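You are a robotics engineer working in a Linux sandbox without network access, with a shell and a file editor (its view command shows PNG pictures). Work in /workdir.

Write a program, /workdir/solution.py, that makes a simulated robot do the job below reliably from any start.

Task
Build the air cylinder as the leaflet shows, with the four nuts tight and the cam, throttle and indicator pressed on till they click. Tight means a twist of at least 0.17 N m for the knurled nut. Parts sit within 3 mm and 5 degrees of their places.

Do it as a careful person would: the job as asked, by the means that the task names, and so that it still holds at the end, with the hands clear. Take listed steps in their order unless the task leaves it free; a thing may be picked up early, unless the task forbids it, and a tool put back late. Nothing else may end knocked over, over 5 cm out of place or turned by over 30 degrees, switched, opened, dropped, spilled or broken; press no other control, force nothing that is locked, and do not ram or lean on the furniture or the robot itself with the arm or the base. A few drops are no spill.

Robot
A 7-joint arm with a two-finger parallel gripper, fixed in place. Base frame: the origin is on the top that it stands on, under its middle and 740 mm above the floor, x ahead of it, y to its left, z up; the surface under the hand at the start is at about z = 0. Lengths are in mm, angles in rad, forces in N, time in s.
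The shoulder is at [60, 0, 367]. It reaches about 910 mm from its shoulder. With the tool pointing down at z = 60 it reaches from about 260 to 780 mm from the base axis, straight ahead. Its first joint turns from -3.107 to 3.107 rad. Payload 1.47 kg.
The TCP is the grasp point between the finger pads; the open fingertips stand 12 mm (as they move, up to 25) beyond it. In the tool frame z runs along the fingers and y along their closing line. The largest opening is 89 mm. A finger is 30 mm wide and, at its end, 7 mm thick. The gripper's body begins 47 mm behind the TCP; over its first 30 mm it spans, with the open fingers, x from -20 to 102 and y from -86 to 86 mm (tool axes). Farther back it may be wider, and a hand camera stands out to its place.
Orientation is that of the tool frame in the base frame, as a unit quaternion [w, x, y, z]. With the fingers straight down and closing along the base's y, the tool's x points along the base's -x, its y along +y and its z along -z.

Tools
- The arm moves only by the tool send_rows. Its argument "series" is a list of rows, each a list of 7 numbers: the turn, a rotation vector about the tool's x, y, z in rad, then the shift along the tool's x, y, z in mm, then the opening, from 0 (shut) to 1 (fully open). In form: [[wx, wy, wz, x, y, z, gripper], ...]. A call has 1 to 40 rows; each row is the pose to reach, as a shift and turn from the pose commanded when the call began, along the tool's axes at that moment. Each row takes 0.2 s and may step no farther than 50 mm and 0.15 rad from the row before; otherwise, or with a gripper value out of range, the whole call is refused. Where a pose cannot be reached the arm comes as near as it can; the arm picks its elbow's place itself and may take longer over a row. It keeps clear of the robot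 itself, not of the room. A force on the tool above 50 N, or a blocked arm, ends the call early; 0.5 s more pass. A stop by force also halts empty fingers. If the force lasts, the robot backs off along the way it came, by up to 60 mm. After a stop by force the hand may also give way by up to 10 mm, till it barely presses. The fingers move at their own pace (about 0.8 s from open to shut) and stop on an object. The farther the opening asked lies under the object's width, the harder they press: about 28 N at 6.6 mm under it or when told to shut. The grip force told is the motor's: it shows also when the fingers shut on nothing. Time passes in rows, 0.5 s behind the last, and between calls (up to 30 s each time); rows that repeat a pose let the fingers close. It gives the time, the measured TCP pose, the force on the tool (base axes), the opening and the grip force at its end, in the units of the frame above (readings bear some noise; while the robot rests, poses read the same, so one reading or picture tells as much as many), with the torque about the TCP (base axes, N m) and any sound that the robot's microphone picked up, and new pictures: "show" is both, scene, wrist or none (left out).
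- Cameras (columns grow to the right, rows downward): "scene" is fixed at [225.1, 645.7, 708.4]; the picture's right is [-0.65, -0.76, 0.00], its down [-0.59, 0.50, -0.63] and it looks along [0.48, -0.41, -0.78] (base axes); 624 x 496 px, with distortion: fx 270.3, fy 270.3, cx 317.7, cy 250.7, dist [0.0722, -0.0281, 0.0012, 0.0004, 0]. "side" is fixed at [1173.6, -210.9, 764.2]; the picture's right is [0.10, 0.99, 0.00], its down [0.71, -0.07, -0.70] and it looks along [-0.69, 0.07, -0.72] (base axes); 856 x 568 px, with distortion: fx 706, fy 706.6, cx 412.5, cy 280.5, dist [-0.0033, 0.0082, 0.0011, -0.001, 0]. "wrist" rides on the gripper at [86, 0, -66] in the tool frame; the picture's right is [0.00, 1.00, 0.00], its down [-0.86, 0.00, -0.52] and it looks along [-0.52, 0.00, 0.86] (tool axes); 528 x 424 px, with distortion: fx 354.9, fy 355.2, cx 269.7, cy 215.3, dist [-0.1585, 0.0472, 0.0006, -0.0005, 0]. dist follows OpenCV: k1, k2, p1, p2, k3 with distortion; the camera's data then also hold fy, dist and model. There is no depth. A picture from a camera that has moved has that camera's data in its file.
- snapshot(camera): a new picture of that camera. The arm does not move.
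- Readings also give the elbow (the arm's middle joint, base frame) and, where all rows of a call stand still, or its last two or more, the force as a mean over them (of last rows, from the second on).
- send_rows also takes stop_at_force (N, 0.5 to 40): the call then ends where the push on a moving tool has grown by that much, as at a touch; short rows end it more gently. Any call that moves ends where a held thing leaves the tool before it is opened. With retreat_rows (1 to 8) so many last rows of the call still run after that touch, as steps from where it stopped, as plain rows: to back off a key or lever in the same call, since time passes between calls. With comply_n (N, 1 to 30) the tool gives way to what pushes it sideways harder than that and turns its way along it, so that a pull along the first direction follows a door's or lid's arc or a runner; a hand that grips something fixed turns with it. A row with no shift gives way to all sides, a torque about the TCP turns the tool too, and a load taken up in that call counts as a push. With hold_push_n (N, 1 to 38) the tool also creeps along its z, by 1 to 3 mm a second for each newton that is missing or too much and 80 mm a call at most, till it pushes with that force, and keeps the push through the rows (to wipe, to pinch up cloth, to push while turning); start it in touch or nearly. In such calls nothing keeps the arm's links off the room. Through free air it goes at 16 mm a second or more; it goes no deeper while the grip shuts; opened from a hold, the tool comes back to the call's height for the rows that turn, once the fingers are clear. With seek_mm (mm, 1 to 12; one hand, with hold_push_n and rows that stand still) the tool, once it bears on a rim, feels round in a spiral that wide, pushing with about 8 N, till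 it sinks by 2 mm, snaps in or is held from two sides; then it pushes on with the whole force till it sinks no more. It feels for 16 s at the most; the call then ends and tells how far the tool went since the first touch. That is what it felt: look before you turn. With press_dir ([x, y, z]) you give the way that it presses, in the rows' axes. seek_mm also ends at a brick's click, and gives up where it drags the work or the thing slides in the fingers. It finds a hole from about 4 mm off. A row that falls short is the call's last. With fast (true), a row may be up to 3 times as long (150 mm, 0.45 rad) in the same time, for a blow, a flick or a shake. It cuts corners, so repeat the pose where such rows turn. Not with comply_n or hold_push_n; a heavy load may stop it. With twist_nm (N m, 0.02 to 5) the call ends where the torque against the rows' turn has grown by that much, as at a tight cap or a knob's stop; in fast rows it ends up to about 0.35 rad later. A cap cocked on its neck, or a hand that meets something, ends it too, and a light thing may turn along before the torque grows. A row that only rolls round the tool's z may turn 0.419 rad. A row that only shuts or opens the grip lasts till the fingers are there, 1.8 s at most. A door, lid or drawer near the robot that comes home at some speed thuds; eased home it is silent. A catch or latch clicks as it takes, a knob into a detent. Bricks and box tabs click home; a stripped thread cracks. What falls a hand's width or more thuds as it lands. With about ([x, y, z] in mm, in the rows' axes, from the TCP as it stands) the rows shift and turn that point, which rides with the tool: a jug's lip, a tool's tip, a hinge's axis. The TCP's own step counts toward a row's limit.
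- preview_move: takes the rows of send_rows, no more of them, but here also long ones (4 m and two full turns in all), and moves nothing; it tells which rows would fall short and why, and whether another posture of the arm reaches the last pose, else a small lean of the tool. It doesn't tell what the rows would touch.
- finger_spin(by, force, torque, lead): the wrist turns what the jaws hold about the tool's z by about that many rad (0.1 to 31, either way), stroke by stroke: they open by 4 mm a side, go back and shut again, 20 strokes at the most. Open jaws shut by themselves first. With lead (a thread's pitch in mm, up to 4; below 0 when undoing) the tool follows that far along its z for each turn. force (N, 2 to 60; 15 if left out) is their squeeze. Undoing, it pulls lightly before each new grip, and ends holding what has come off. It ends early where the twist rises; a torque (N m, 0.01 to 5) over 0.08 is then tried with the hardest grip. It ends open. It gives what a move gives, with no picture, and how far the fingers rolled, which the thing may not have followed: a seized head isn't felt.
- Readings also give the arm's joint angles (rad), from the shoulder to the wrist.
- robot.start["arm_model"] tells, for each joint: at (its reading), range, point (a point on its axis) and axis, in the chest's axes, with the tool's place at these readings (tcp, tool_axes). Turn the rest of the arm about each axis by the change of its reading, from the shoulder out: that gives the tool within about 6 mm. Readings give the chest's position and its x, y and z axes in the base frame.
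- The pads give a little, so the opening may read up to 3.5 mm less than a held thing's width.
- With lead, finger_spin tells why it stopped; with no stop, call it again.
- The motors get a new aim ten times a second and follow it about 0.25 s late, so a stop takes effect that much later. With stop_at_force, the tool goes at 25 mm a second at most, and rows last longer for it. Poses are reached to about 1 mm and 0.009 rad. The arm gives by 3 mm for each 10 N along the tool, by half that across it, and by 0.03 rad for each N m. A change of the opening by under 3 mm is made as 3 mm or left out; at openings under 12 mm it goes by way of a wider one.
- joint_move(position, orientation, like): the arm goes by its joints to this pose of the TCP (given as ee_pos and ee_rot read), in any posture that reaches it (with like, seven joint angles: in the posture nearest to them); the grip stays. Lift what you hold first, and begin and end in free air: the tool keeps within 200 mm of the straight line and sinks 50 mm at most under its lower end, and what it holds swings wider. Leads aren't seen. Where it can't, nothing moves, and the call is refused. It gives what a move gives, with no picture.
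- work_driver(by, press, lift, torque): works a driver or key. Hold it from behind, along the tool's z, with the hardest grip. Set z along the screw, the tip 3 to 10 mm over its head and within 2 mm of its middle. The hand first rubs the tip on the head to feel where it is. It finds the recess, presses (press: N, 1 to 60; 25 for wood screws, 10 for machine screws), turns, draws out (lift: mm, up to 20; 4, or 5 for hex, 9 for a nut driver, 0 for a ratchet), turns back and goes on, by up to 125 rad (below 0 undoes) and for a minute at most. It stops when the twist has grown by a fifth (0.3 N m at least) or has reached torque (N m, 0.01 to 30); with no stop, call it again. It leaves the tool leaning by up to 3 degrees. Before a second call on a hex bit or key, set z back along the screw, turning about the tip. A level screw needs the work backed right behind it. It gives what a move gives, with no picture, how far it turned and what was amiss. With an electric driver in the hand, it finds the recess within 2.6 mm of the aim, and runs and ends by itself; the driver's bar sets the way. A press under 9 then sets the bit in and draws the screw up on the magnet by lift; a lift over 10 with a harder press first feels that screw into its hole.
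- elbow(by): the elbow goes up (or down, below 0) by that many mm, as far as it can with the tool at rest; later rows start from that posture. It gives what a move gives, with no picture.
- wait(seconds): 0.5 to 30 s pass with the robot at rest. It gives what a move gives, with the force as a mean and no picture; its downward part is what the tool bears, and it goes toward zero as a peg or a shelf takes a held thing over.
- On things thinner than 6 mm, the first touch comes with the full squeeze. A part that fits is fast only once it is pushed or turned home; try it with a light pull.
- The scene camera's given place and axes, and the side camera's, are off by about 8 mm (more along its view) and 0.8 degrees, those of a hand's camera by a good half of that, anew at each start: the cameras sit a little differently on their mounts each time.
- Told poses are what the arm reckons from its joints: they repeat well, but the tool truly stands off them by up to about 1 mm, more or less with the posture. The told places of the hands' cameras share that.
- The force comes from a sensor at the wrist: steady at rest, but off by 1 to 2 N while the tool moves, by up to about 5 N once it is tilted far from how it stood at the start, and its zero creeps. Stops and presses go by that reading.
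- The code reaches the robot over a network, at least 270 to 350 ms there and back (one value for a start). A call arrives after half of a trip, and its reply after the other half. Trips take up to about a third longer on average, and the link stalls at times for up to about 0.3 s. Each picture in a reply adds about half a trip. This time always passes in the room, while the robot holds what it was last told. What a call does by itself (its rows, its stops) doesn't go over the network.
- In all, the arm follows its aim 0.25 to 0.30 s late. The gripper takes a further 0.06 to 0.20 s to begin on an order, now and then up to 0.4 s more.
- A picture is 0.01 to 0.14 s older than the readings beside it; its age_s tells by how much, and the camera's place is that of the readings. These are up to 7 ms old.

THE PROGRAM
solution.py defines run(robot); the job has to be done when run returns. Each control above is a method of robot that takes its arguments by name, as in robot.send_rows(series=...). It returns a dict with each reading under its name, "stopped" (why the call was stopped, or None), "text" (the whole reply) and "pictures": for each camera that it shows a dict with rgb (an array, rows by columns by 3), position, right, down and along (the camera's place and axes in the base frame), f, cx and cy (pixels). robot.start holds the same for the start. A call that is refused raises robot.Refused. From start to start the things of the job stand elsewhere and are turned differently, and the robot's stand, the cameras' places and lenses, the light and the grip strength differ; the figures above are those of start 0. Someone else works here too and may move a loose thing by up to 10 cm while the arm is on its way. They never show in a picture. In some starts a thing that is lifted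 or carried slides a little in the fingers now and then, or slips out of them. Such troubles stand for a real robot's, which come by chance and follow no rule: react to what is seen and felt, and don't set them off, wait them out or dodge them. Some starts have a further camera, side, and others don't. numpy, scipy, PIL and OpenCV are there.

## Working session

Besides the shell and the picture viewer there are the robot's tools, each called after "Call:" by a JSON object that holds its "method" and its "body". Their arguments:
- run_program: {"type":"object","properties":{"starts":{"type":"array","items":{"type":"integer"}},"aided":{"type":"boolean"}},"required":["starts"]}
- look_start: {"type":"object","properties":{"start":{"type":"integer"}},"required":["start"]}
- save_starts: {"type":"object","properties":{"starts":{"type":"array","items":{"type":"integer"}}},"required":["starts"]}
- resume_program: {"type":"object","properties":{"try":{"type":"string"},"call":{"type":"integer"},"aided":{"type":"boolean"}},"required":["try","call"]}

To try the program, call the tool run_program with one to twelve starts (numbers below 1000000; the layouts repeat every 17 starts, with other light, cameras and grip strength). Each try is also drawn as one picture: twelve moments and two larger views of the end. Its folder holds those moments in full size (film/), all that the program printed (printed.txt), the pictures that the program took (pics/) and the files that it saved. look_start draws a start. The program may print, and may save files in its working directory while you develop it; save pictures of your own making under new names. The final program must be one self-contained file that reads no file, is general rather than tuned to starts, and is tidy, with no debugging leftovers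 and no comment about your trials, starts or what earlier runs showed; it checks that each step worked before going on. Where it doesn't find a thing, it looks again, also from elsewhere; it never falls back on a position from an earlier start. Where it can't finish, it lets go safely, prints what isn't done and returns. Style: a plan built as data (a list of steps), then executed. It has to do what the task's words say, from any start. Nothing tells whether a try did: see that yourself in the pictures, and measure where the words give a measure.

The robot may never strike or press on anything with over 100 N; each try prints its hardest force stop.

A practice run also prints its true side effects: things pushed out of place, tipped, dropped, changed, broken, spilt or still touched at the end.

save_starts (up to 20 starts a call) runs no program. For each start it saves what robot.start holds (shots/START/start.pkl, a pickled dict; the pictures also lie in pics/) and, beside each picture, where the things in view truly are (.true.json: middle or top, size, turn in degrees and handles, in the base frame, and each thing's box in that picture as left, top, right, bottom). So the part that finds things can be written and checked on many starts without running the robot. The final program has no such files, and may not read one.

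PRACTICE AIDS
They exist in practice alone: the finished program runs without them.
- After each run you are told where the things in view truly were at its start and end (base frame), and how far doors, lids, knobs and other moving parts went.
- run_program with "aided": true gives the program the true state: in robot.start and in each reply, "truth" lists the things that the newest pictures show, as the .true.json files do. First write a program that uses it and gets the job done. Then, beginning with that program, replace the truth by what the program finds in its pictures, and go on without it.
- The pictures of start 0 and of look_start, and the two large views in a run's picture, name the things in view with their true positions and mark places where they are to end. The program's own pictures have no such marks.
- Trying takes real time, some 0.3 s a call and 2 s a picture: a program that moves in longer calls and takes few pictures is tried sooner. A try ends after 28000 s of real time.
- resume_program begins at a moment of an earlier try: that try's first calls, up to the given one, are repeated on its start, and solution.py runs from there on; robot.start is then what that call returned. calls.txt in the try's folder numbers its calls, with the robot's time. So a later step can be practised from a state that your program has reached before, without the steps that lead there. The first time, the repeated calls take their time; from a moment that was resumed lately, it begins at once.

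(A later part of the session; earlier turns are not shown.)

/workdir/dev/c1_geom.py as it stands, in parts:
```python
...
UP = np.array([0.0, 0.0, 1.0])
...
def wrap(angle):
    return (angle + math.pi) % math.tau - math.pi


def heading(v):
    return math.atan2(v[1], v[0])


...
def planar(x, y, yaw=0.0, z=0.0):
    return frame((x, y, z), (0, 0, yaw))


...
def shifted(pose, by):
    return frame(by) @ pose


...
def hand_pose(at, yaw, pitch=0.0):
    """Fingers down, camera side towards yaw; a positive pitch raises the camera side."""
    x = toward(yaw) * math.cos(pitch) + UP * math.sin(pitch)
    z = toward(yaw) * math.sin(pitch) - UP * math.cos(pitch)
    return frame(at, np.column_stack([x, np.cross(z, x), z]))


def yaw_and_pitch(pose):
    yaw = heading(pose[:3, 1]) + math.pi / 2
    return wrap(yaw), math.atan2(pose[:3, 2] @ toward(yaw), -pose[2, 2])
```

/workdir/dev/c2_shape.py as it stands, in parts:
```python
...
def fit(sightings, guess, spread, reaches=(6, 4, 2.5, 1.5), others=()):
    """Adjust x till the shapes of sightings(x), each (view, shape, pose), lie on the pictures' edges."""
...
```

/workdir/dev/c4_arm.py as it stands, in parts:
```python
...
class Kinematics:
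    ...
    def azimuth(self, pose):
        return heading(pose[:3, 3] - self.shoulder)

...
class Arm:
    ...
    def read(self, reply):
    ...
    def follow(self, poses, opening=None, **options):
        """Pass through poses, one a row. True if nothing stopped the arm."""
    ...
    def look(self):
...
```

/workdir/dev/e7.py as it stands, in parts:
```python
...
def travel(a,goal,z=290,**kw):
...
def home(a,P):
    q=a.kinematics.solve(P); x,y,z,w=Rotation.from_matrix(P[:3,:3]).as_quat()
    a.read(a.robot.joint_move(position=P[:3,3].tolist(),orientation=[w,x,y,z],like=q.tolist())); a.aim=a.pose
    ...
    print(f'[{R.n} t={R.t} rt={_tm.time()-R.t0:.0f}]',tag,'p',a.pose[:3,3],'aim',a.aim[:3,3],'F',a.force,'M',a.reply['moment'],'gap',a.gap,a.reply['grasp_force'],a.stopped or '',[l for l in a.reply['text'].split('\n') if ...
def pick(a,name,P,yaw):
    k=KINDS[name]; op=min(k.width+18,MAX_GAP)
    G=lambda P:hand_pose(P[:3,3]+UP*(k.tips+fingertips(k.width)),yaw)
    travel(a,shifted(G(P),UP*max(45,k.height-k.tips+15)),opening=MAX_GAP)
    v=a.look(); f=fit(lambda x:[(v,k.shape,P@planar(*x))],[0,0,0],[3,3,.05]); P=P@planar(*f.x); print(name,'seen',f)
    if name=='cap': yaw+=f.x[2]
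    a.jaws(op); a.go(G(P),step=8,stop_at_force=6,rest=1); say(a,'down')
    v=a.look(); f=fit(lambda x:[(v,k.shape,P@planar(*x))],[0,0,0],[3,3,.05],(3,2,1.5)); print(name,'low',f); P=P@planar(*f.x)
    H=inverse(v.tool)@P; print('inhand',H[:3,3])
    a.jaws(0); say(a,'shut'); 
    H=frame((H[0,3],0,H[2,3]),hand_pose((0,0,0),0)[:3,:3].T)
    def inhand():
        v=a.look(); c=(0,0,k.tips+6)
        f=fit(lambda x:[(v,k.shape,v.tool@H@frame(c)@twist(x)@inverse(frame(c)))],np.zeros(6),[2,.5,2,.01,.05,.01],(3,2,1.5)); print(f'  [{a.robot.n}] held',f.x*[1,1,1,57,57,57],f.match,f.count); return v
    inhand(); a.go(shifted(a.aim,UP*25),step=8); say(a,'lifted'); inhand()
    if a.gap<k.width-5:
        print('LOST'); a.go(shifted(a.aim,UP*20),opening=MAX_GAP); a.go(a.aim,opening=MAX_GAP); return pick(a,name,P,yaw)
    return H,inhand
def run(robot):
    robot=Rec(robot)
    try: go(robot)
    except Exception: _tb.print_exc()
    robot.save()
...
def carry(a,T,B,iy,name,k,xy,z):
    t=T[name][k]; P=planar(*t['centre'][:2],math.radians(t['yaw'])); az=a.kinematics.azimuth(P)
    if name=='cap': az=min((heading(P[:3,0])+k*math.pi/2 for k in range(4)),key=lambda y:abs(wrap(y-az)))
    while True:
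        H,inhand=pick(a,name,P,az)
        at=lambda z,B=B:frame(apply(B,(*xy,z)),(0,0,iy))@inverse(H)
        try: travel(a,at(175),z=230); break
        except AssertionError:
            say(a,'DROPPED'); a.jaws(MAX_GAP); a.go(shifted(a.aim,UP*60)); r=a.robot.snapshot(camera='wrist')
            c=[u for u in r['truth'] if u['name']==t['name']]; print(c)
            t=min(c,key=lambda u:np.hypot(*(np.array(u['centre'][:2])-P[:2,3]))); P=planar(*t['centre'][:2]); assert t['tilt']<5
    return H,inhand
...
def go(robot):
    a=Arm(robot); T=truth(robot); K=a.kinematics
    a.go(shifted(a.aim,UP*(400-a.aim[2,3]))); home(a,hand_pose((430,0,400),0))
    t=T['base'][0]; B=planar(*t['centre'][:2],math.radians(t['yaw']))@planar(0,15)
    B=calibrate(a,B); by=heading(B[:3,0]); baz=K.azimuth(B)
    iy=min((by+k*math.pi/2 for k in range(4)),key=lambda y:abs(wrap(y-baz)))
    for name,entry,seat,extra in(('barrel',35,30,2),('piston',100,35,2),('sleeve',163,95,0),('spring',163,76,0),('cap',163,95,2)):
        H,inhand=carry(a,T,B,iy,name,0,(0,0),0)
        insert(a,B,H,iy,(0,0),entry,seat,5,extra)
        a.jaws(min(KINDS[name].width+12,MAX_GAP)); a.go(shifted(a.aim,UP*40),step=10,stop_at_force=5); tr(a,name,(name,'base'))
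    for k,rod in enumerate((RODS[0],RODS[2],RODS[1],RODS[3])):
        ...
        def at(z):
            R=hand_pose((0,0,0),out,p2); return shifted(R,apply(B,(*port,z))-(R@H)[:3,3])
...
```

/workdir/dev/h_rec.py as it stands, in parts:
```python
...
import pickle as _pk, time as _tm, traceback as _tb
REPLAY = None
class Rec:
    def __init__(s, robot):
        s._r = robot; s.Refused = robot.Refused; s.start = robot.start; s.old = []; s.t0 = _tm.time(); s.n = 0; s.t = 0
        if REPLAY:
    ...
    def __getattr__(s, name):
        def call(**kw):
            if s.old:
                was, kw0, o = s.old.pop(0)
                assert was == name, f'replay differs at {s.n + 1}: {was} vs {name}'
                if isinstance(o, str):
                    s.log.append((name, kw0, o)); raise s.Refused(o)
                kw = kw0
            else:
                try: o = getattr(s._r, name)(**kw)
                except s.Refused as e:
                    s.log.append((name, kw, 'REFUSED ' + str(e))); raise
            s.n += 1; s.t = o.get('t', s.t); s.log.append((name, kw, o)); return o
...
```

Call:
{"method": "run_program", "body": {"starts": [1,0,16,13], "aided": true}}

```text
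start 1: the program ran to its end; ended at 28 s after 8 calls; force stops 0; side effects: none; picture: runs/012_start1/film.png
truly, at the start (base frame, mm): cylinder base middle [484.0, 331.0, 63.0], turned -173.0 degrees; cylinder barrel middle [709.0, 207.0, 35.0], turned 38.0 degrees; piston middle [426.0, 22.0, 64.0], turned 56.0 degrees; stop sleeve middle [663.0, 282.0, 10.0], turned -167.0 degrees; return spring middle [623.0, 104.0, 22.0], turned 78.0 degrees; front cap middle [418.0, 190.0, 18.0], turned -77.0 degrees; guide bush middle [557.0, 130.0, 12.0], turned -129.0 degrees; knurled nut middle [258.0, 239.0, 9.0], turned 65.0 degrees; knurled nut middle [391.0, 352.0, 9.0], turned -97.0 degrees; knurled nut middle [278.0, 183.0, 9.0], turned 89.0 degrees; knurled nut middle [505.0, 24.0, 9.0], turned 126.0 degrees; trip cam middle [298.0, 63.0, 12.0], turned 79.0 degrees; air throttle middle [232.0, 312.0, 9.0], turned -39.0 degrees; pressure indicator middle [351.0, 315.0, 8.0], turned -95.0 degrees; leaflet middle [495.0, -135.0, 133.0], turned -176.0 degrees; fitting holder middle [200.0, 115.0, 9.0], turned 180.0 degrees
truly, at the end (base frame, mm): cylinder base middle [484.0, 331.0, 63.0], turned -173.0 degrees; cylinder barrel middle [709.0, 207.0, 35.0], turned 38.0 degrees; piston middle [426.0, 22.0, 64.0], turned 56.0 degrees; stop sleeve middle [663.0, 282.0, 10.0], turned -167.0 degrees; return spring middle [623.0, 104.0, 22.0], turned 78.0 degrees; front cap middle [418.0, 190.0, 18.0], turned -77.0 degrees; guide bush middle [557.0, 130.0, 12.0], turned -129.0 degrees; knurled nut middle [258.0, 239.0, 9.0], turned 65.0 degrees; knurled nut middle [391.0, 352.0, 9.0], turned -97.0 degrees; knurled nut middle [278.0, 183.0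, 9.0], turned 89.0 degrees; knurled nut middle [505.0, 24.0, 9.0], turned 126.0 degrees; trip cam middle [298.0, 63.0, 12.0], turned 79.0 degrees; air throttle middle [232.0, 312.0, 9.0], turned -39.0 degrees; pressure indicator middle [351.0, 315.0, 8.0], turned -95.0 degrees; leaflet middle [495.0, -135.0, 133.0], turned -176.0 degrees; fitting holder middle [200.0, 115.0, 9.0], turned 180.0 degrees
0 start [462.2 -22.6 309. ] [-3.14 -0.  ] q [ 1.49  1.07 -1.94  2.22  0.95  1.53  2.32] elbow [130.0, 241.9, 525.1] None
1.5 up [462.1 -23.1 400.2] [-3.14 -0.  ] q [ 1.46  0.99 -2.09  2.03  0.82  1.7   2.36] elbow [130.9, 224.0, 549.9] None
3.3 elbow [462.1 -22.9 399.7] [-3.14 -0.  ] q [ 2.26  0.36 -2.43  2.09  0.23  1.33  2.88] elbow [45.9, 72.0, 656.1] None
10.1 middle [540.5  -0.2 399.5] [ 0. -0.] q [ 2.35 -0.01 -2.35  1.82 -0.01  1.31  0.01] elbow [115.0, -1.9, 660.2] None
11.5 elbow [540.4  -0.1 399.5] [ 0. -0.] q [ 2.35 -0.01 -2.35  1.83 -0.01  1.31  0.01] elbow [114.0, -0.8, 660.2] None
stray 2.5227638658255818
16.0 joint [540.   -0.1 399.6] [-0.    0.01] q [ 2.35  0.   -2.34  1.83 -0.    1.3   0.  ] elbow [112.0, 0.9, 659.9] None
21.7 roll [439.5   0.2 402.7] [ 2.6 -0. ] q [ 2.56  0.39 -2.65  2.16  0.18  1.33 -2.77] elbow [16.0, 59.1, 656.0] None
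26.5 roll [439.8   0.1 202.7] [-0. -0.] q [ 1.97  0.23 -1.96  2.53  0.33  0.73 -0.25] elbow [87.0, 62.9, 657.1] None
27.9 elbow [440.    0.  202.3] [0. 0.] q [ 2.26  0.14 -2.25  2.54  0.18  0.7  -0.14] elbow [85.9, 32.1, 662.1] None

start 0: the program ran to its end; ended at 24 s after 8 calls; force stops 0; side effects: none; picture: runs/012_start0/film.png
truly, at the start (base frame, mm): cylinder base middle [489.0, -360.0, 63.0], turned 133.0 degrees; cylinder barrel middle [678.0, -519.0, 35.0], turned -114.0 degrees; piston middle [350.0, -295.0, 64.0], turned -42.0 degrees; stop sleeve middle [628.0, -200.0, 10.0], turned -99.0 degrees; return spring middle [615.0, -293.0, 22.0], turned -82.0 degrees; front cap middle [726.0, -375.0, 18.0], turned 68.0 degrees; guide bush middle [568.0, -479.0, 12.0], turned -132.0 degrees; knurled nut middle [453.0, -139.0, 9.0], turned -21.0 degrees; knurled nut middle [231.0, 64.0, 9.0], turned -161.0 degrees; knurled nut middle [347.0, 47.0, 9.0], turned -86.0 degrees; knurled nut middle [363.0, -8.0, 9.0], turned 138.0 degrees; trip cam middle [291.0, -176.0, 12.0], turned 5.0 degrees; air throttle middle [434.0, -5.0, 9.0], turned -28.0 degrees; pressure indicator middle [384.0, -103.0, 8.0], turned -105.0 degrees; fitting holder middle [258.0, -95.0, 9.0], turned 135.0 degrees; leaflet middle [246.0, -436.0, 133.0], turned 145.0 degrees
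truly, at the end (base frame, mm): cylinder base middle [489.0, -360.0, 63.0], turned 133.0 degrees; cylinder barrel middle [678.0, -519.0, 35.0], turned -114.0 degrees; piston middle [350.0, -295.0, 64.0], turned -42.0 degrees; stop sleeve middle [628.0, -200.0, 10.0], turned -99.0 degrees; return spring middle [615.0, -293.0, 22.0], turned -82.0 degrees; front cap middle [726.0, -375.0, 18.0], turned 68.0 degrees; guide bush middle [568.0, -479.0, 12.0], turned -132.0 degrees; knurled nut middle [453.0, -139.0, 9.0], turned -21.0 degrees; knurled nut middle [231.0, 64.0, 9.0], turned -161.0 degrees; knurled nut middle [347.0, 47.0, 9.0], turned -86.0 degrees; knurled nut middle [363.0, -8.0, 9.0], turned 138.0 degrees; trip cam middle [291.0, -176.0, 12.0], turned 5.0 degrees; air throttle middle [434.0, -5.0, 9.0], turned -28.0 degrees; pressure indicator middle [384.0, -103.0, 8.0], turned -105.0 degrees; fitting holder middle [258.0, -95.0, 9.0], turned 135.0 degrees
0 start [ 443.4 -133.7  317.2] [-3.14  0.  ] q [-1.86 -0.89  1.21  2.22  0.82  1.41  2.13] elbow [169.2, 191.9, 567.1] None
1.3 up [ 443.  -133.6  400.2] [-3.14 -0.  ] q [-1.86 -0.84  1.07  2.04  0.71  1.59  2.18] elbow [162.1, 179.9, 581.1] None
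3.1 elbow [ 443.  -134.   399.8] [-3.14  0.  ] q [-1.14 -0.33  0.69  2.08  0.22  1.32  2.61] elbow [65.9, 66.9, 657.0] None
10.0 middle [540.3  -0.3 399.9] [ 0. -0.] q [-0.64  0.01  0.64  1.83 -0.01  1.31  0.  ] elbow [114.1, -1.0, 659.9] None
11.2 elbow [540.2  -0.4 400.1] [ 0. -0.] q [-0.64  0.01  0.64  1.83 -0.    1.31  0.  ] elbow [114.1, -1.0, 659.9] None
stray 0.5819299434012578
13.1 joint [540.2  -0.4 400.1] [ 0. -0.] q [-0.64  0.01  0.64  1.83 -0.    1.31  0.  ] elbow [114.1, -1.0, 659.9] None
18.0 roll [439.9   0.  400.2] [ 2.6 -0. ] q [-0.38 -0.36  0.32  2.17  0.12  1.31 -2.71] elbow [12.9, 35.9, 658.9] None
22.9 roll [439.9   1.  199.4] [ 0. -0.] q [-0.81 -0.12  0.82  2.54  0.14  0.69 -0.11] elbow [88.2, 25.9, 662.0] None
24.1 elbow [439.8   0.9 199.7] [ 0.01 -0.  ] q [-0.81 -0.12  0.82  2.54  0.14  0.69 -0.11] elbow [88.2, 25.9, 662.0] None

start 16: the program ran to its end; ended at 25 s after 8 calls; force stops 0; side effects: none; picture: runs/012_start16/film.png
truly, at the start (base frame, mm): cylinder base middle [512.0, -274.0, 63.0], turned 50.0 degrees; cylinder barrel middle [439.0, -372.0, 35.0], turned -135.0 degrees; piston middle [652.0, -240.0, 64.0], turned -157.0 degrees; stop sleeve middle [496.0, -99.0, 10.0], turned 135.0 degrees; return spring middle [457.0, -143.0, 22.0], turned -25.0 degrees; front cap middle [552.0, -581.0, 18.0], turned -3.0 degrees; guide bush middle [703.0, -389.0, 12.0], turned 68.0 degrees; knurled nut middle [196.0, 71.0, 9.0], turned 27.0 degrees; knurled nut middle [264.0, -74.0, 9.0], turned 43.0 degrees; knurled nut middle [328.0, 22.0, 9.0], turned -112.0 degrees; knurled nut middle [385.0, -153.0, 9.0], turned 179.0 degrees; trip cam middle [347.0, -32.0, 12.0], turned -43.0 degrees; air throttle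 middle [290.0, -293.0, 9.0], turned 37.0 degrees; pressure indicator middle [283.0, -205.0, 8.0], turned 55.0 degrees; fitting holder middle [223.0, -131.0, 9.0], turned 135.0 degrees
truly, at the end (base frame, mm): cylinder base middle [512.0, -274.0, 63.0], turned 50.0 degrees; cylinder barrel middle [439.0, -372.0, 35.0], turned -135.0 degrees; piston middle [652.0, -240.0, 64.0], turned -157.0 degrees; stop sleeve middle [496.0, -99.0, 10.0], turned 135.0 degrees; return spring middle [457.0, -143.0, 22.0], turned -25.0 degrees; front cap middle [552.0, -581.0, 18.0], turned -3.0 degrees; guide bush middle [703.0, -389.0, 12.0], turned 68.0 degrees; knurled nut middle [196.0, 71.0, 9.0], turned 27.0 degrees; knurled nut middle [264.0, -74.0, 9.0], turned 43.0 degrees; knurled nut middle [328.0, 22.0, 9.0], turned -112.0 degrees; knurled nut middle [385.0, -153.0, 9.0], turned 179.0 degrees; trip cam middle [347.0, -32.0, 12.0], turned -43.0 degrees; air throttle middle [290.0, -293.0, 9.0], turned 37.0 degrees; pressure indicator middle [283.0, -205.0, 8.0], turned 55.0 degrees; fitting holder middle [223.0, -131.0, 9.0], turned 135.0 degrees
0 start [471.4  75.6 303.7] [-3.14 -0.  ] q [ 1.72 -0.81 -1.27  2.21 -0.8   1.33 -2.33] elbow [140.0, -192.1, 580.0] None
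1.6 up [470.6  74.7 399.8] [-3.14 -0.  ] q [ 1.71 -0.77 -1.11  2.   -0.68  1.55 -2.38] elbow [132.9, -179.0, 592.9] None
3.4 elbow [471.   75.  399.8] [-3.14 -0.  ] q [ 1.06 -0.3  -0.77  2.05 -0.22  1.32 -2.77] elbow [67.0, -62.9, 658.1] None
10.3 middle [540.2  -0.6 400.5] [-0.01 -0.  ] q [ 0.65  0.01 -0.66  1.82  0.    1.32  0.  ] elbow [114.1, 1.0, 660.0] None
11.6 elbow [540.1  -0.5 400.1] [-0. -0.] q [ 0.66  0.01 -0.66  1.82  0.    1.32 -0.  ] elbow [114.1, 1.0, 660.0] None
stray 0.5865674476484535
13.6 joint [540.1  -0.5 400.1] [-0. -0.] q [ 0.66  0.01 -0.66  1.82  0.    1.32 -0.  ] elbow [114.1, 1.0, 660.0] None
18.5 roll [439.6   0.4 399.4] [ 2.6 -0. ] q [ 0.9  -0.48 -0.73  2.16 -0.33  1.36 -2.3 ] elbow [24.1, -102.1, 644.0] None
23.4 roll [440.6   0.8 199.7] [-0. -0.] q [ 0.47 -0.09 -0.47  2.54 -0.06  0.69  0.05] elbow [89.0, -11.9, 663.0] None
24.7 elbow [440.7   0.3 199.7] [ 0. -0.] q [ 0.47 -0.09 -0.48  2.54 -0.06  0.69  0.04] elbow [89.0, -11.9, 663.0] None

start 13: the program ran to its end; ended at 28 s after 8 calls; force stops 0; side effects: none; picture: runs/012_start13/film.png
truly, at the start (base frame, mm): cylinder base middle [420.0, -308.0, 63.0], turned -64.0 degrees; cylinder barrel middle [562.0, -266.0, 35.0], turned -62.0 degrees; piston middle [488.0, -481.0, 64.0], turned 76.0 degrees; stop sleeve middle [258.0, -210.0, 10.0], turned -120.0 degrees; return spring middle [247.0, -321.0, 22.0], turned -148.0 degrees; front cap middle [642.0, -328.0, 18.0], turned -3.0 degrees; guide bush middle [333.0, -411.0, 12.0], turned -12.0 degrees; knurled nut middle [459.0, -158.0, 9.0], turned -33.0 degrees; knurled nut middle [522.0, -139.0, 9.0], turned 157.0 degrees; knurled nut middle [335.0, -182.0, 9.0], turned 23.0 degrees; knurled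 nut middle [343.0, -10.0, 9.0], turned -52.0 degrees; trip cam middle [334.0, -82.0, 12.0], turned 26.0 degrees; air throttle middle [377.0, -140.0, 9.0], turned -105.0 degrees; pressure indicator middle [412.0, -49.0, 8.0], turned -178.0 degrees; fitting holder middle [187.0, -166.0, 9.0], turned 135.0 degrees
truly, at the end (base frame, mm): cylinder base middle [420.0, -308.0, 63.0], turned -64.0 degrees; cylinder barrel middle [562.0, -266.0, 35.0], turned -62.0 degrees; piston middle [488.0, -481.0, 64.0], turned 76.0 degrees; stop sleeve middle [258.0, -210.0, 10.0], turned -120.0 degrees; return spring middle [247.0, -321.0, 22.0], turned -148.0 degrees; front cap middle [642.0, -328.0, 18.0], turned -3.0 degrees; guide bush middle [333.0, -411.0, 12.0], turned -12.0 degrees; knurled nut middle [459.0, -158.0, 9.0], turned -33.0 degrees; knurled nut middle [522.0, -139.0, 9.0], turned 157.0 degrees; knurled nut middle [335.0, -182.0, 9.0], turned 23.0 degrees; knurled nut middle [343.0, -10.0, 9.0], turned -52.0 degrees; trip cam middle [334.0, -82.0, 12.0], turned 26.0 degrees; air throttle middle [377.0, -140.0, 9.0], turned -105.0 degrees; pressure indicator middle [412.0, -49.0, 8.0], turned -178.0 degrees; fitting holder middle [187.0, -166.0, 9.0], turned 135.0 degrees
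0 start [525.9 -93.8 261.2] [-3.14 -0.  ] q [ 1.13  0.85 -1.6   2.06  0.91  1.28  2.3 ] elbow [200.9, 175.7, 561.0] None
2.6 up [526.2 -93.1 399.2] [-3.14 -0.  ] q [ 1.16  0.74 -1.81  1.8   0.72  1.56  2.4 ] elbow [183.1, 152.9, 590.9] None
4.2 elbow [526.3 -93.  399. ] [-3.14 -0.  ] q [ 1.41  0.18 -1.7   1.85  0.18  1.32  2.8 ] elbow [119.0, 35.9, 657.1] None
12.0 middle [539.7  -1.3 400.6] [-0.  0.] q [ 1.71  0.   -1.71  1.83 -0.    1.31  0.  ] elbow [112.1, -0.0, 659.9] None
13.2 elbow [539.7  -1.1 400.5] [-0.  0.] q [ 1.71  0.   -1.71  1.83 -0.    1.31  0.  ] elbow [112.9, -0.0, 660.0] None
stray 0.869560517499512
16.4 joint [539.7  -0.9 400.4] [-0.  0.] q [ 1.65 -0.01 -1.64  1.83 -0.01  1.31  0.01] elbow [113.0, -1.0, 660.0] None
21.3 roll [440.2   0.5 400. ] [2.6 0. ] q [ 1.48 -0.92 -0.99  2.11 -0.72  1.63 -1.93] elbow [83.9, -217.9, 568.1] None
26.3 roll [440.4  -0.4 199.4] [-0.  0.] q [ 1.21 -0.23 -1.23  2.53 -0.34  0.72  0.26] elbow [88.9, -64.2, 656.0] None
27.8 elbow [440.5  -0.3 199.6] [0. 0.] q [ 0.95 -0.14 -0.96  2.54 -0.19  0.69  0.14] elbow [88.1, -35.2, 660.9] None
```

```bash
cd /workdir/dev; python - <<'E'
s=open('e7.py').read()
s=s.replace("a.go(shifted(a.aim,UP*(400-a.aim[2,3]))); home(a,hand_pose((430,0,400),0))","settle(a)")
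s+='''
def settle(a):
    K=a.kinematics; az=K.azimuth(a.aim); psi=wrap(yaw_and_pitch(a.aim)[0]-az)
    psi=min((psi+k*math.tau for k in(-1,0,1)),key=lambda p:abs(p+a.joints[6]))
    a.go(shifted(a.aim,UP*(400-a.aim[2,3])))
    p0=a.aim[:3,3]; p1=np.array([660 if a.joints[1]>0 else 400,0,400.]); y0=az+psi
    a.follow([hand_pose(p0+(p1-p0)*k/30,y0*(1-k/30)) for k in range(1,31)]); print(a.joints,a.reply['elbow'])
    a.read(a.robot.elbow(by=300)); print(a.joints,a.reply['elbow'])
'''
open('e7.py','w').write(s)
E
cat c1_geom.py c2_shape.py c4_arm.py h_rec.py e7.py > ../solution.py
```

```text
(no output)
```

Call:
{"method": "run_program", "body": {"starts": [1,13], "aided": true}}

```text
start 1: the program ran to its end; ended at 104 s after 58 calls; force stops 0; side effects: none; picture: runs/013_start1/film.png
truly, at the start (base frame, mm): cylinder base middle [484.0, 331.0, 63.0], turned -173.0 degrees; cylinder barrel middle [709.0, 207.0, 35.0], turned 38.0 degrees; piston middle [426.0, 22.0, 64.0], turned 56.0 degrees; stop sleeve middle [663.0, 282.0, 10.0], turned -167.0 degrees; return spring middle [623.0, 104.0, 22.0], turned 78.0 degrees; front cap middle [418.0, 190.0, 18.0], turned -77.0 degrees; guide bush middle [557.0, 130.0, 12.0], turned -129.0 degrees; knurled nut middle [258.0, 239.0, 9.0], turned 65.0 degrees; knurled nut middle [391.0, 352.0, 9.0], turned -97.0 degrees; knurled nut middle [278.0, 183.0, 9.0], turned 89.0 degrees; knurled nut middle [505.0, 24.0, 9.0], turned 126.0 degrees; trip cam middle [298.0, 63.0, 12.0], turned 79.0 degrees; air throttle middle [232.0, 312.0, 9.0], turned -39.0 degrees; pressure indicator middle [351.0, 315.0, 8.0], turned -95.0 degrees; leaflet middle [495.0, -135.0, 133.0], turned -176.0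 degrees; fitting holder middle [200.0, 115.0, 9.0], turned 180.0 degrees
truly, at the end (base frame, mm): cylinder base middle [484.0, 331.0, 63.0], turned -173.0 degrees; cylinder barrel middle [486.0, 316.0, 65.0], turned 29.0 degrees; piston middle [549.0, 152.0, 12.0], turned 135.0 degrees; stop sleeve middle [663.0, 282.0, 10.0], turned -167.0 degrees; return spring middle [623.0, 104.0, 22.0], turned 78.0 degrees; front cap middle [418.0, 190.0, 18.0], turned -77.0 degrees; guide bush middle [557.0, 130.0, 12.0], turned -129.0 degrees; knurled nut middle [258.0, 239.0, 9.0], turned 65.0 degrees; knurled nut middle [391.0, 352.0, 9.0], turned -97.0 degrees; knurled nut middle [278.0, 183.0, 9.0], turned 89.0 degrees; knurled nut middle [505.0, 24.0, 9.0], turned 126.0 degrees; trip cam middle [298.0, 63.0, 12.0], turned 79.0 degrees; air throttle middle [232.0, 312.0, 9.0], turned -39.0 degrees; pressure indicator middle [351.0, 315.0, 8.0], turned -95.0 degrees; leaflet middle [495.0, -135.0, 133.0], turned -176.0 degrees; fitting holder middle [200.0, 115.0, 9.0], turned 180.0 degrees
 0.41 -0.  ] 0.644442893363334 148
[39 t=75.1 rt=50] in off [-0.96 -0.49 30.73] p [487.  314.2 102.1] aim [486.11 313.71  99.37] F [-1.3 -0.3  3.5] M [-0.1, -0.03, -0.01] gap 46.9 28.0  []
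   T 42 barrel [('base', [484.0, 331.0, 63.0], -173.0, 0, [0.0, 126.0]), ('barrel', [486.0, 316.0, 65.0], 29.0, 0, [30.0, 100.0])]
piston seen Fit(x=array([-1.18, -0.3 , -0.  ]), match=0.7560419690009602, count=179)
[48 t=92.4 rt=59] down p [425.3  20.3 116.8] aim [425.5   20.69 116.98] F [-0.4  0.6  0. ] M [-0.08, -0.05, 0.01] gap 28.1 0.1  []
piston low Fit(x=array([-0.15, -0.09, -0.  ]), match=0.7571515401204427, count=180)
inhand [  0.57  -0.1  116.89]
[50 t=94.4 rt=60] shut p [425.3  20.4 116.9] aim [425.44  20.6  116.95] F [-0.31  0.41  0.03] M [-0.05, -0.05, 0.01] gap 9.9 28.0  []
  [51] held [ 0.47  0.37  0.64 -0.11  0.18  0.  ] 0.7618908850975286 153
[52 t=96.5 rt=62] lifted p [425.3  20.9 142.1] aim [425.4   20.69 142.  ] F [-0.5  0.6 -1.2] M [-0.07, -0.07, 0.01] gap 9.9 27.8  []
  [53] held [ 0.41  0.52 -0.48 -0.01  0.92  0.  ] 0.41178400088579226 156
[55 t=100.3 rt=66] DROPPED p [476.9 134.1 257.6] aim [476.9 134.1 257.6] F [-0.1  0.6 -0.1] M [-0.07, -0.02, 0.01] gap 0.0 22.3 stopped in row 7: the held thing left the tool; the commanded pose is now the measured one ['heard: thud', 'stopped in row 7: the held thing left the tool; the commanded pose is now the measured one']
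[{'name': 'piston', 'centre': [549.0, 152.0, 12.0], 'size': [39.0, 39.0, 128.0], 'yaw': 135.0, 'tilt': 98, 'foot_top_z': [-23.0, 48.0]}]
Traceback (most recent call last):
  File "solution.py", line 565, in carry
    try: travel(a,at(175),z=230); break
         ~~~~~~^^^^^^^^^^^^^^^^^
  File "solution.py", line 490, in travel
    assert a.follow(P,**kw),a.stopped
           ~~~~~~~~^^^^^^^^
AssertionError: stopped in row 7: the held thing left the tool; the commanded pose is now the measured one

During handling of the above exception, another exception occurred:

Traceback (most recent call last):
  File "solution.py", line 539, in run
    try: go(robot)
         ~~^^^^^^^
  File "solution.py", line 586, in go
    H,inhand=carry(a,T,B,iy,name,0,(0,0),0)
             ~~~~~^^^^^^^^^^^^^^^^^^^^^^^^^
  File "solution.py", line 569, in carry
    t=min(c,key=lambda u:np.hypot(*(np.array(u['centre'][:2])-P[:2,3]))); P=planar(*t['centre'][:2]); assert t['tilt']<5
                                                                                                             ^^^^^^^^^^^
AssertionError

start 13: the program did not end by itself; ended at 12811 s after 8113 calls; force stops 0; side effects: none; picture: runs/013_start13/film.png
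truly, at the start (base frame, mm): cylinder base middle [420.0, -308.0, 63.0], turned -64.0 degrees; cylinder barrel middle [562.0, -266.0, 35.0], turned -62.0 degrees; piston middle [488.0, -481.0, 64.0], turned 76.0 degrees; stop sleeve middle [258.0, -210.0, 10.0], turned -120.0 degrees; return spring middle [247.0, -321.0, 22.0], turned -148.0 degrees; front cap middle [642.0, -328.0, 18.0], turned -3.0 degrees; guide bush middle [333.0, -411.0, 12.0], turned -12.0 degrees; knurled nut middle [459.0, -158.0, 9.0], turned -33.0 degrees; knurled nut middle [522.0, -139.0, 9.0], turned 157.0 degrees; knurled nut middle [335.0, -182.0, 9.0], turned 23.0 degrees; knurled nut middle [343.0, -10.0, 9.0], turned -52.0 degrees; trip cam middle [334.0, -82.0, 12.0], turned 26.0 degrees; air throttle middle [377.0, -140.0, 9.0], turned -105.0 degrees; pressure indicator middle [412.0, -49.0, 8.0], turned -178.0 degrees; fitting holder middle [187.0, -166.0, 9.0], turned 135.0 degrees
truly, at the end (base frame, mm): cylinder base middle [420.0, -308.0, 63.0], turned -64.0 degrees; cylinder barrel middle [434.0, -301.0, 65.0], turned -98.0 degrees; piston middle [434.0, -301.0, 99.0], turned 60.0 degrees; stop sleeve middle [307.0, -132.0, 10.0], turned -122.0 degrees; return spring middle [247.0, -321.0, 22.0], turned -148.0 degrees; front cap middle [642.0, -328.0, 18.0], turned -3.0 degrees; guide bush middle [333.0, -411.0, 12.0], turned -12.0 degrees; knurled nut middle [459.0, -158.0, 9.0], turned -33.0 degrees; knurled nut middle [522.0, -139.0, 9.0], turned 157.0 degrees; knurled nut middle [335.0, -182.0, 9.0], turned 23.0 degrees; knurled nut middle [343.0, -10.0, 9.0], turned -52.0 degrees; trip cam middle [334.0, -82.0, 12.0], turned 26.0 degrees; air throttle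 middle [377.0, -140.0, 9.0], turned -105.0 degrees; pressure indicator middle [412.0, -49.0, 8.0], turned -178.0 degrees; fitting holder middle [187.0, -166.0, 9.0], turned 135.0 degrees; leaflet middle [207.0, -513.0, 133.0], turned 138.0 degrees
19.18   57.57] F [ 1.1  0.7 -0.1] M [-0.03, 0.17, -0.02] gap 0.0 21.1  []
  [8068] held [-0.01 -0.   -0.   -0.    0.    0.  ] 0.006663963198661804 4
LOST
sleeve seen Fit(x=array([ 0.47, -0.5 ,  0.  ]), match=0.06479001347022721, count=79)
[8076 t=12649.9 rt=7340] down p [ 230.6 -219.5   32.3] aim [ 230.6  -219.59   32.22] F [ 0.9  0.5 -0.2] M [0.0, 0.14, -0.02] gap 37.6 0.1  []
sleeve low Fit(x=array([ 0.13, -0.09, -0.  ]), match=0.04636207520961762, count=80)
inhand [-0.05  0.1  32.45]
[8078 t=12662.2 rt=7388] shut p [ 230.5 -219.5   32.3] aim [ 230.57 -219.56   32.25] F [ 0.85  0.48 -0.11] M [0.0, 0.14, -0.02] gap 0.0 23.3  []
  [8079] held [ 0.08  0.01 -0.2   0.01 -0.02 -0.  ] 0.38287001848220825 4
[8080 t=12691.1 rt=7512] lifted p [ 230.4 -220.    57. ] aim [ 230.52 -219.7    57.17] F [ 0.9  0.4 -0.2] M [0.02, 0.14, -0.02] gap 0.0 22.5  []
  [8081] held [ 0.05 -0.01 -0.03 -0.   -0.02 -0.  ] 0.007336817681789398 4
LOST
sleeve seen Fit(x=array([ 0.16, -0.47,  0.  ]), match=0.10852651596069336, count=80)
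[8089 t=12744.9 rt=7705] down p [ 229.9 -219.8   32. ] aim [ 229.95 -219.67   32.13] F [ 0.6  0.2 -0.1] M [0.04, 0.1, -0.02] gap 38.0 0.1  []
sleeve low Fit(x=array([0.56, 0.4 , 0.  ]), match=0.06800897717475891, count=80)
inhand [ 0.4   0.31 32.05]
[8091 t=12747.2 rt=7708] shut p [ 229.8 -219.7   32.1] aim [ 229.9  -219.68   32.12] F [ 0.65  0.27 -0.21] M [0.03, 0.11, -0.02] gap 0.0 20.9  []
  [8092] held [ 0.08 -0.02 -0.1  -0.   -0.03 -0.  ] 0.16497473418712616 4
[8093 t=12779.6 rt=8168] lifted p [ 229.6 -219.8   57.6] aim [ 229.81 -219.71   57.27] F [ 0.8  0.2 -0.1] M [0.04, 0.13, -0.03] gap 0.0 21.3  []
  [8094] held [-0.01 -0.01  0.03 -0.    0.    0.  ] 0.028090164065361023 4
LOST
sleeve seen Fit(x=array([-2.24, -0.73,  0.  ]), match=0.10625550746917725, count=80)
[8102 t=12795.1 rt=8177] down p [ 230.7 -218.3   31.7] aim [ 230.58 -218.08   32.04] F [ 0.7  0.3 -0.1] M [0.03, 0.12, -0.03] gap 38.0 0.0  []
sleeve low Fit(x=array([ 0.35, -0.54,  0.  ]), match=0.04432876706123352, count=80)
inhand [-0.71  0.6  31.75]
[8104 t=12797.6 rt=8178] shut p [ 230.8 -218.4   32. ] aim [ 230.65 -218.18   32.03] F [ 0.8   0.28 -0.18] M [0.03, 0.13, -0.03] gap 0.0 22.1  []
  [8105] held [ 0.81 -0.21 -0.29 -0.06 -0.34 -0.  ] 0.28069090843200684 4
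[8106 t=12799.9 rt=8180] lifted p [ 230.7 -218.3   57.3] aim [ 230.66 -218.21   57.11] F [ 1.   0.2 -0.1] M [0.03, 0.15, -0.03] gap 0.0 22.6  []
  [8107] held [ 0.16  0.03 -0.07  0.01 -0.07  0.  ] 0.061653025448322296 4
LOST
```

```bash
cd /workdir; for r in runs/013_start1 runs/013_start13; do echo == $r; cat $r/printed.txt | grep -v "held\|seen\|low Fit\|inhand\|^view\|lifted\| down p\| shut p\|stroke" | sed 's/aim \[[^]]*\]//; s/\[.stopped.*//; s/the commanded pose.*//; s/the force on the tool changed by as much as was asked//' | cut -c1-330 | head -130; done
```

```text
== runs/013_start1
[ 0.61  0.63 -0.98  1.2   0.51  1.55 -0.27] [247.1, 77.0, 585.8]
[ 0.42  0.52 -0.62  1.22  0.29  1.5  -0.17] [239.0, 46.1, 599.9]
calib [  0.7    5.26 -13.2   -0.     0.01  -0.02  -0.54   2.35   0.02] 0.44539750109825477 Fit(x=array([  0.52,   4.4 , -13.83,  -0.01,   0.01,  -0.03,  -0.57,   2.4 ,   0.03,   0.26]), match=0.6777109874708697, count=2521)
[39 t=75.1 rt=50] in off [-0.96 -0.49 30.73] p [487.  314.2 102.1]  F [-1.3 -0.3  3.5] M [-0.1, -0.03, -0.01] gap 46.9 28.0  []
   T 42 barrel [('base', [484.0, 331.0, 63.0], -173.0, 0, [0.0, 126.0]), ('barrel', [486.0, 316.0, 65.0], 29.0, 0, [30.0, 100.0])]
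[{'name': 'piston', 'centre': [549.0, 152.0, 12.0], 'size': [39.0, 39.0, 128.0], 'yaw': 135.0, 'tilt': 98, 'foot_top_z': [-23.0, 48.0]}]
Traceback (most recent call last):
  File "solution.py", line 565, in carry
    try: travel(a,at(175),z=230); break
         ~~~~~~^^^^^^^^^^^^^^^^^
  File "solution.py", line 490, in travel
    assert a.follow(P,**kw),a.stopped
           ~~~~~~~~^^^^^^^^

During handling of the above exception, another exception occurred:

Traceback (most recent call last):
  File "solution.py", line 539, in run
    try: go(robot)
         ~~^^^^^^^
  File "solution.py", line 586, in go
  File "solution.py", line 569, in carry
    t=min(c,key=lambda u:np.hypot(*(np.array(u['centre'][:2])-P[:2,3]))); P=planar(*t['centre'][:2]); assert t['tilt']<5
                                                                                                             ^^^^^^^^^^^
AssertionError
== runs/013_start13
[ 0.55  0.59 -0.86  1.21  0.43  1.53 -0.24] [244.1, 67.0, 592.1]
[ 0.23  0.47 -0.34  1.23  0.15  1.47 -0.08] [237.0, 24.0, 605.0]
calib [ 2.3  -0.74  2.59  0.    0.    0.   -0.36  0.31 -0.01] 0.5065120970556114 Fit(x=array([ 0.43, -1.45,  3.02,  0.  ,  0.01, -0.01, -0.69,  0.27,  0.  ,  0.02]), match=0.7455868684869864, count=2507)
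[39 t=80.6 rt=53] in off [ 0.37  0.2  29.93] p [ 433.7 -300.8  100.9]  F [-0.9  0.8  3.7] M [0.0, -0.02, 0.01] gap 46.0 27.7  []
   T 42 barrel [('base', [420.0, -308.0, 63.0], -64.0, 0, [0.0, 126.0]), ('barrel', [433.0, -301.0, 65.0], -98.0, 0, [30.0, 100.0])]
[59 t=118.1 rt=79] in off [ 0.72  0.73 34.54] p [ 434.3 -301.1  152.2]  F [0.1 0.1 0. ] M [-0.01, -0.01, 0.0] gap 9.6 27.9 stopped in row 18: ; 
   T 62 piston [('base', [420.0, -308.0, 63.0], -64.0, 0, [0.0, 126.0]), ('piston', [434.0, -301.0, 99.0], 60.0, 0, [35.0, 163.0])]
LOST
LOST
LOST
LOST
LOST
LOST
LOST
LOST
LOST
LOST
LOST
LOST
LOST
LOST
LOST
LOST
LOST
LOST
LOST
LOST
LOST
LOST
LOST
LOST
LOST
LOST
LOST
LOST
LOST
LOST
LOST
LOST
LOST
LOST
LOST
LOST
LOST
LOST
LOST
LOST
LOST
LOST
LOST
LOST
LOST
LOST
LOST
LOST
LOST
LOST
LOST
LOST
LOST
LOST
LOST
LOST
LOST
LOST
LOST
LOST
LOST
LOST
LOST
LOST
LOST
LOST
LOST
LOST
LOST
LOST
LOST
LOST
LOST
LOST
LOST
LOST
LOST
LOST
LOST
LOST
LOST
LOST
LOST
LOST
LOST
LOST
LOST
LOST
LOST
LOST
LOST
LOST
LOST
LOST
LOST
LOST
LOST
LOST
LOST
LOST
LOST
LOST
LOST
LOST
LOST
LOST
LOST
LOST
LOST
LOST
LOST
LOST
LOST
LOST
LOST
LOST
LOST
LOST
LOST
LOST
LOST
LOST
LOST
```

```bash
cd /workdir; grep -n "sleeve seen" runs/013_start13/printed.txt | head -2; ls runs/013_start13/pics | wc -l; du -sh runs/013_start13; ls runs/013_start13/pics | sed -n '40,80p' | tr '\n' ' '; df -h /workdir | tail -1
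cd dev; python - <<'E'
s=open('h_rec.py').read()
s=s.replace("REPLAY = None\n","REPLAY = None\nLIMIT_S, LIMIT_CALLS = 1500, 1200\nclass Watchdog(BaseException): pass\n")
s=s.replace("        def call(**kw):\n","        def call(**kw):\n            if _tm.time() - s.t0 > LIMIT_S or s.n > LIMIT_CALLS: raise Watchdog()\n")
open('h_rec.py','w').write(s)
s=open('e7.py').read()
s=s.replace("except Exception: _tb.print_exc()","except BaseException: _tb.print_exc()")
s=s.replace("def pick(a,name,P,yaw):\n","def pick(a,name,P,yaw,tries=0):\n    assert tries<3\n")
s=s.replace("return pick(a,name,P,yaw)","return pick(a,name,P,yaw,tries+1)")
s=s.replace("    v=a.look(); f=fit(lambda x:[(v,k.shape,P@planar(*x))],[0,0,0],[3,3,.05]);","""    v=a.look(); t=min((u for u in a.robot.log[-1][2]['truth'] if u['name'].split()[-1]==name),key=lambda u:np.hypot(*(np.array(u['centre'][:2])-P[:2,3]))); assert t['tilt']<5,t
    if np.hypot(*(np.array(t['centre'][:2])-P[:2,3]))>5:
        print('MOVED',t); P=planar(*t['centre'][:2],math.radians(t['yaw'])); a.go(shifted(a.aim,UP*40))
        if name=='cap': yaw=min((heading(P[:3,0])+k*math.pi/2 for k in range(4)),key=lambda y:abs(wrap(y-yaw)))
        return pick(a,name,P,yaw,tries+1)
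    f=fit(lambda x:[(v,k.shape,P@planar(*x))],[0,0,0],[3,3,.05]);""")
s=s.replace("    while True:\n        H,inhand=pick","    for _ in range(3):\n        H,inhand=pick")
s=s.replace("try: travel(a,at(175),z=230); break","try: travel(a,at(175),z=200); break")
open('e7.py','w').write(s)
E
grep -n "while" e7.py; cat c1_geom.py c2_shape.py c4_arm.py h_rec.py e7.py > ../solution.py
```

```text
29:sleeve seen Fit(x=array([ 1.9 ,  0.26, -0.  ]), match=0.010763796069954016, count=79)
38:sleeve seen Fit(x=array([-0.21, -0.81,  0.  ]), match=0.012542065978050233, count=80)
4990
715M	runs/013_start13
089_wrist.png 091_wrist.json 091_wrist.png 094_wrist.json 094_wrist.png 1001_wrist.json 1001_wrist.png 1004_wrist.json 1004_wrist.png 1006_wrist.json 1006_wrist.png 1008_wrist.json 1008_wrist.png 1015_wrist.json 1015_wrist.png 1018_wrist.json 1018_wrist.png 101_wrist.json 101_wrist.png 1020_wrist.json 1020_wrist.png 1022_wrist.json 1022_wrist.png 1028_wrist.json 1028_wrist.png 1031_wrist.json 1031_wrist.png 1033_wrist.json 1033_wrist.png 1035_wrist.json 1035_wrist.png 1041_wrist.json 1041_wrist.png 1044_wrist.json 1044_wrist.png 1046_wrist.json 1046_wrist.png 1048_wrist.json 1048_wrist.png 104_wrist.json 104_wrist.png /dev/vda        252G  2.5G   79G   4% /
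84:    while done<total-.05:
```

```bash
cd /workdir; rm -rf runs/013_start13/pics
```

```text
(no output)
```

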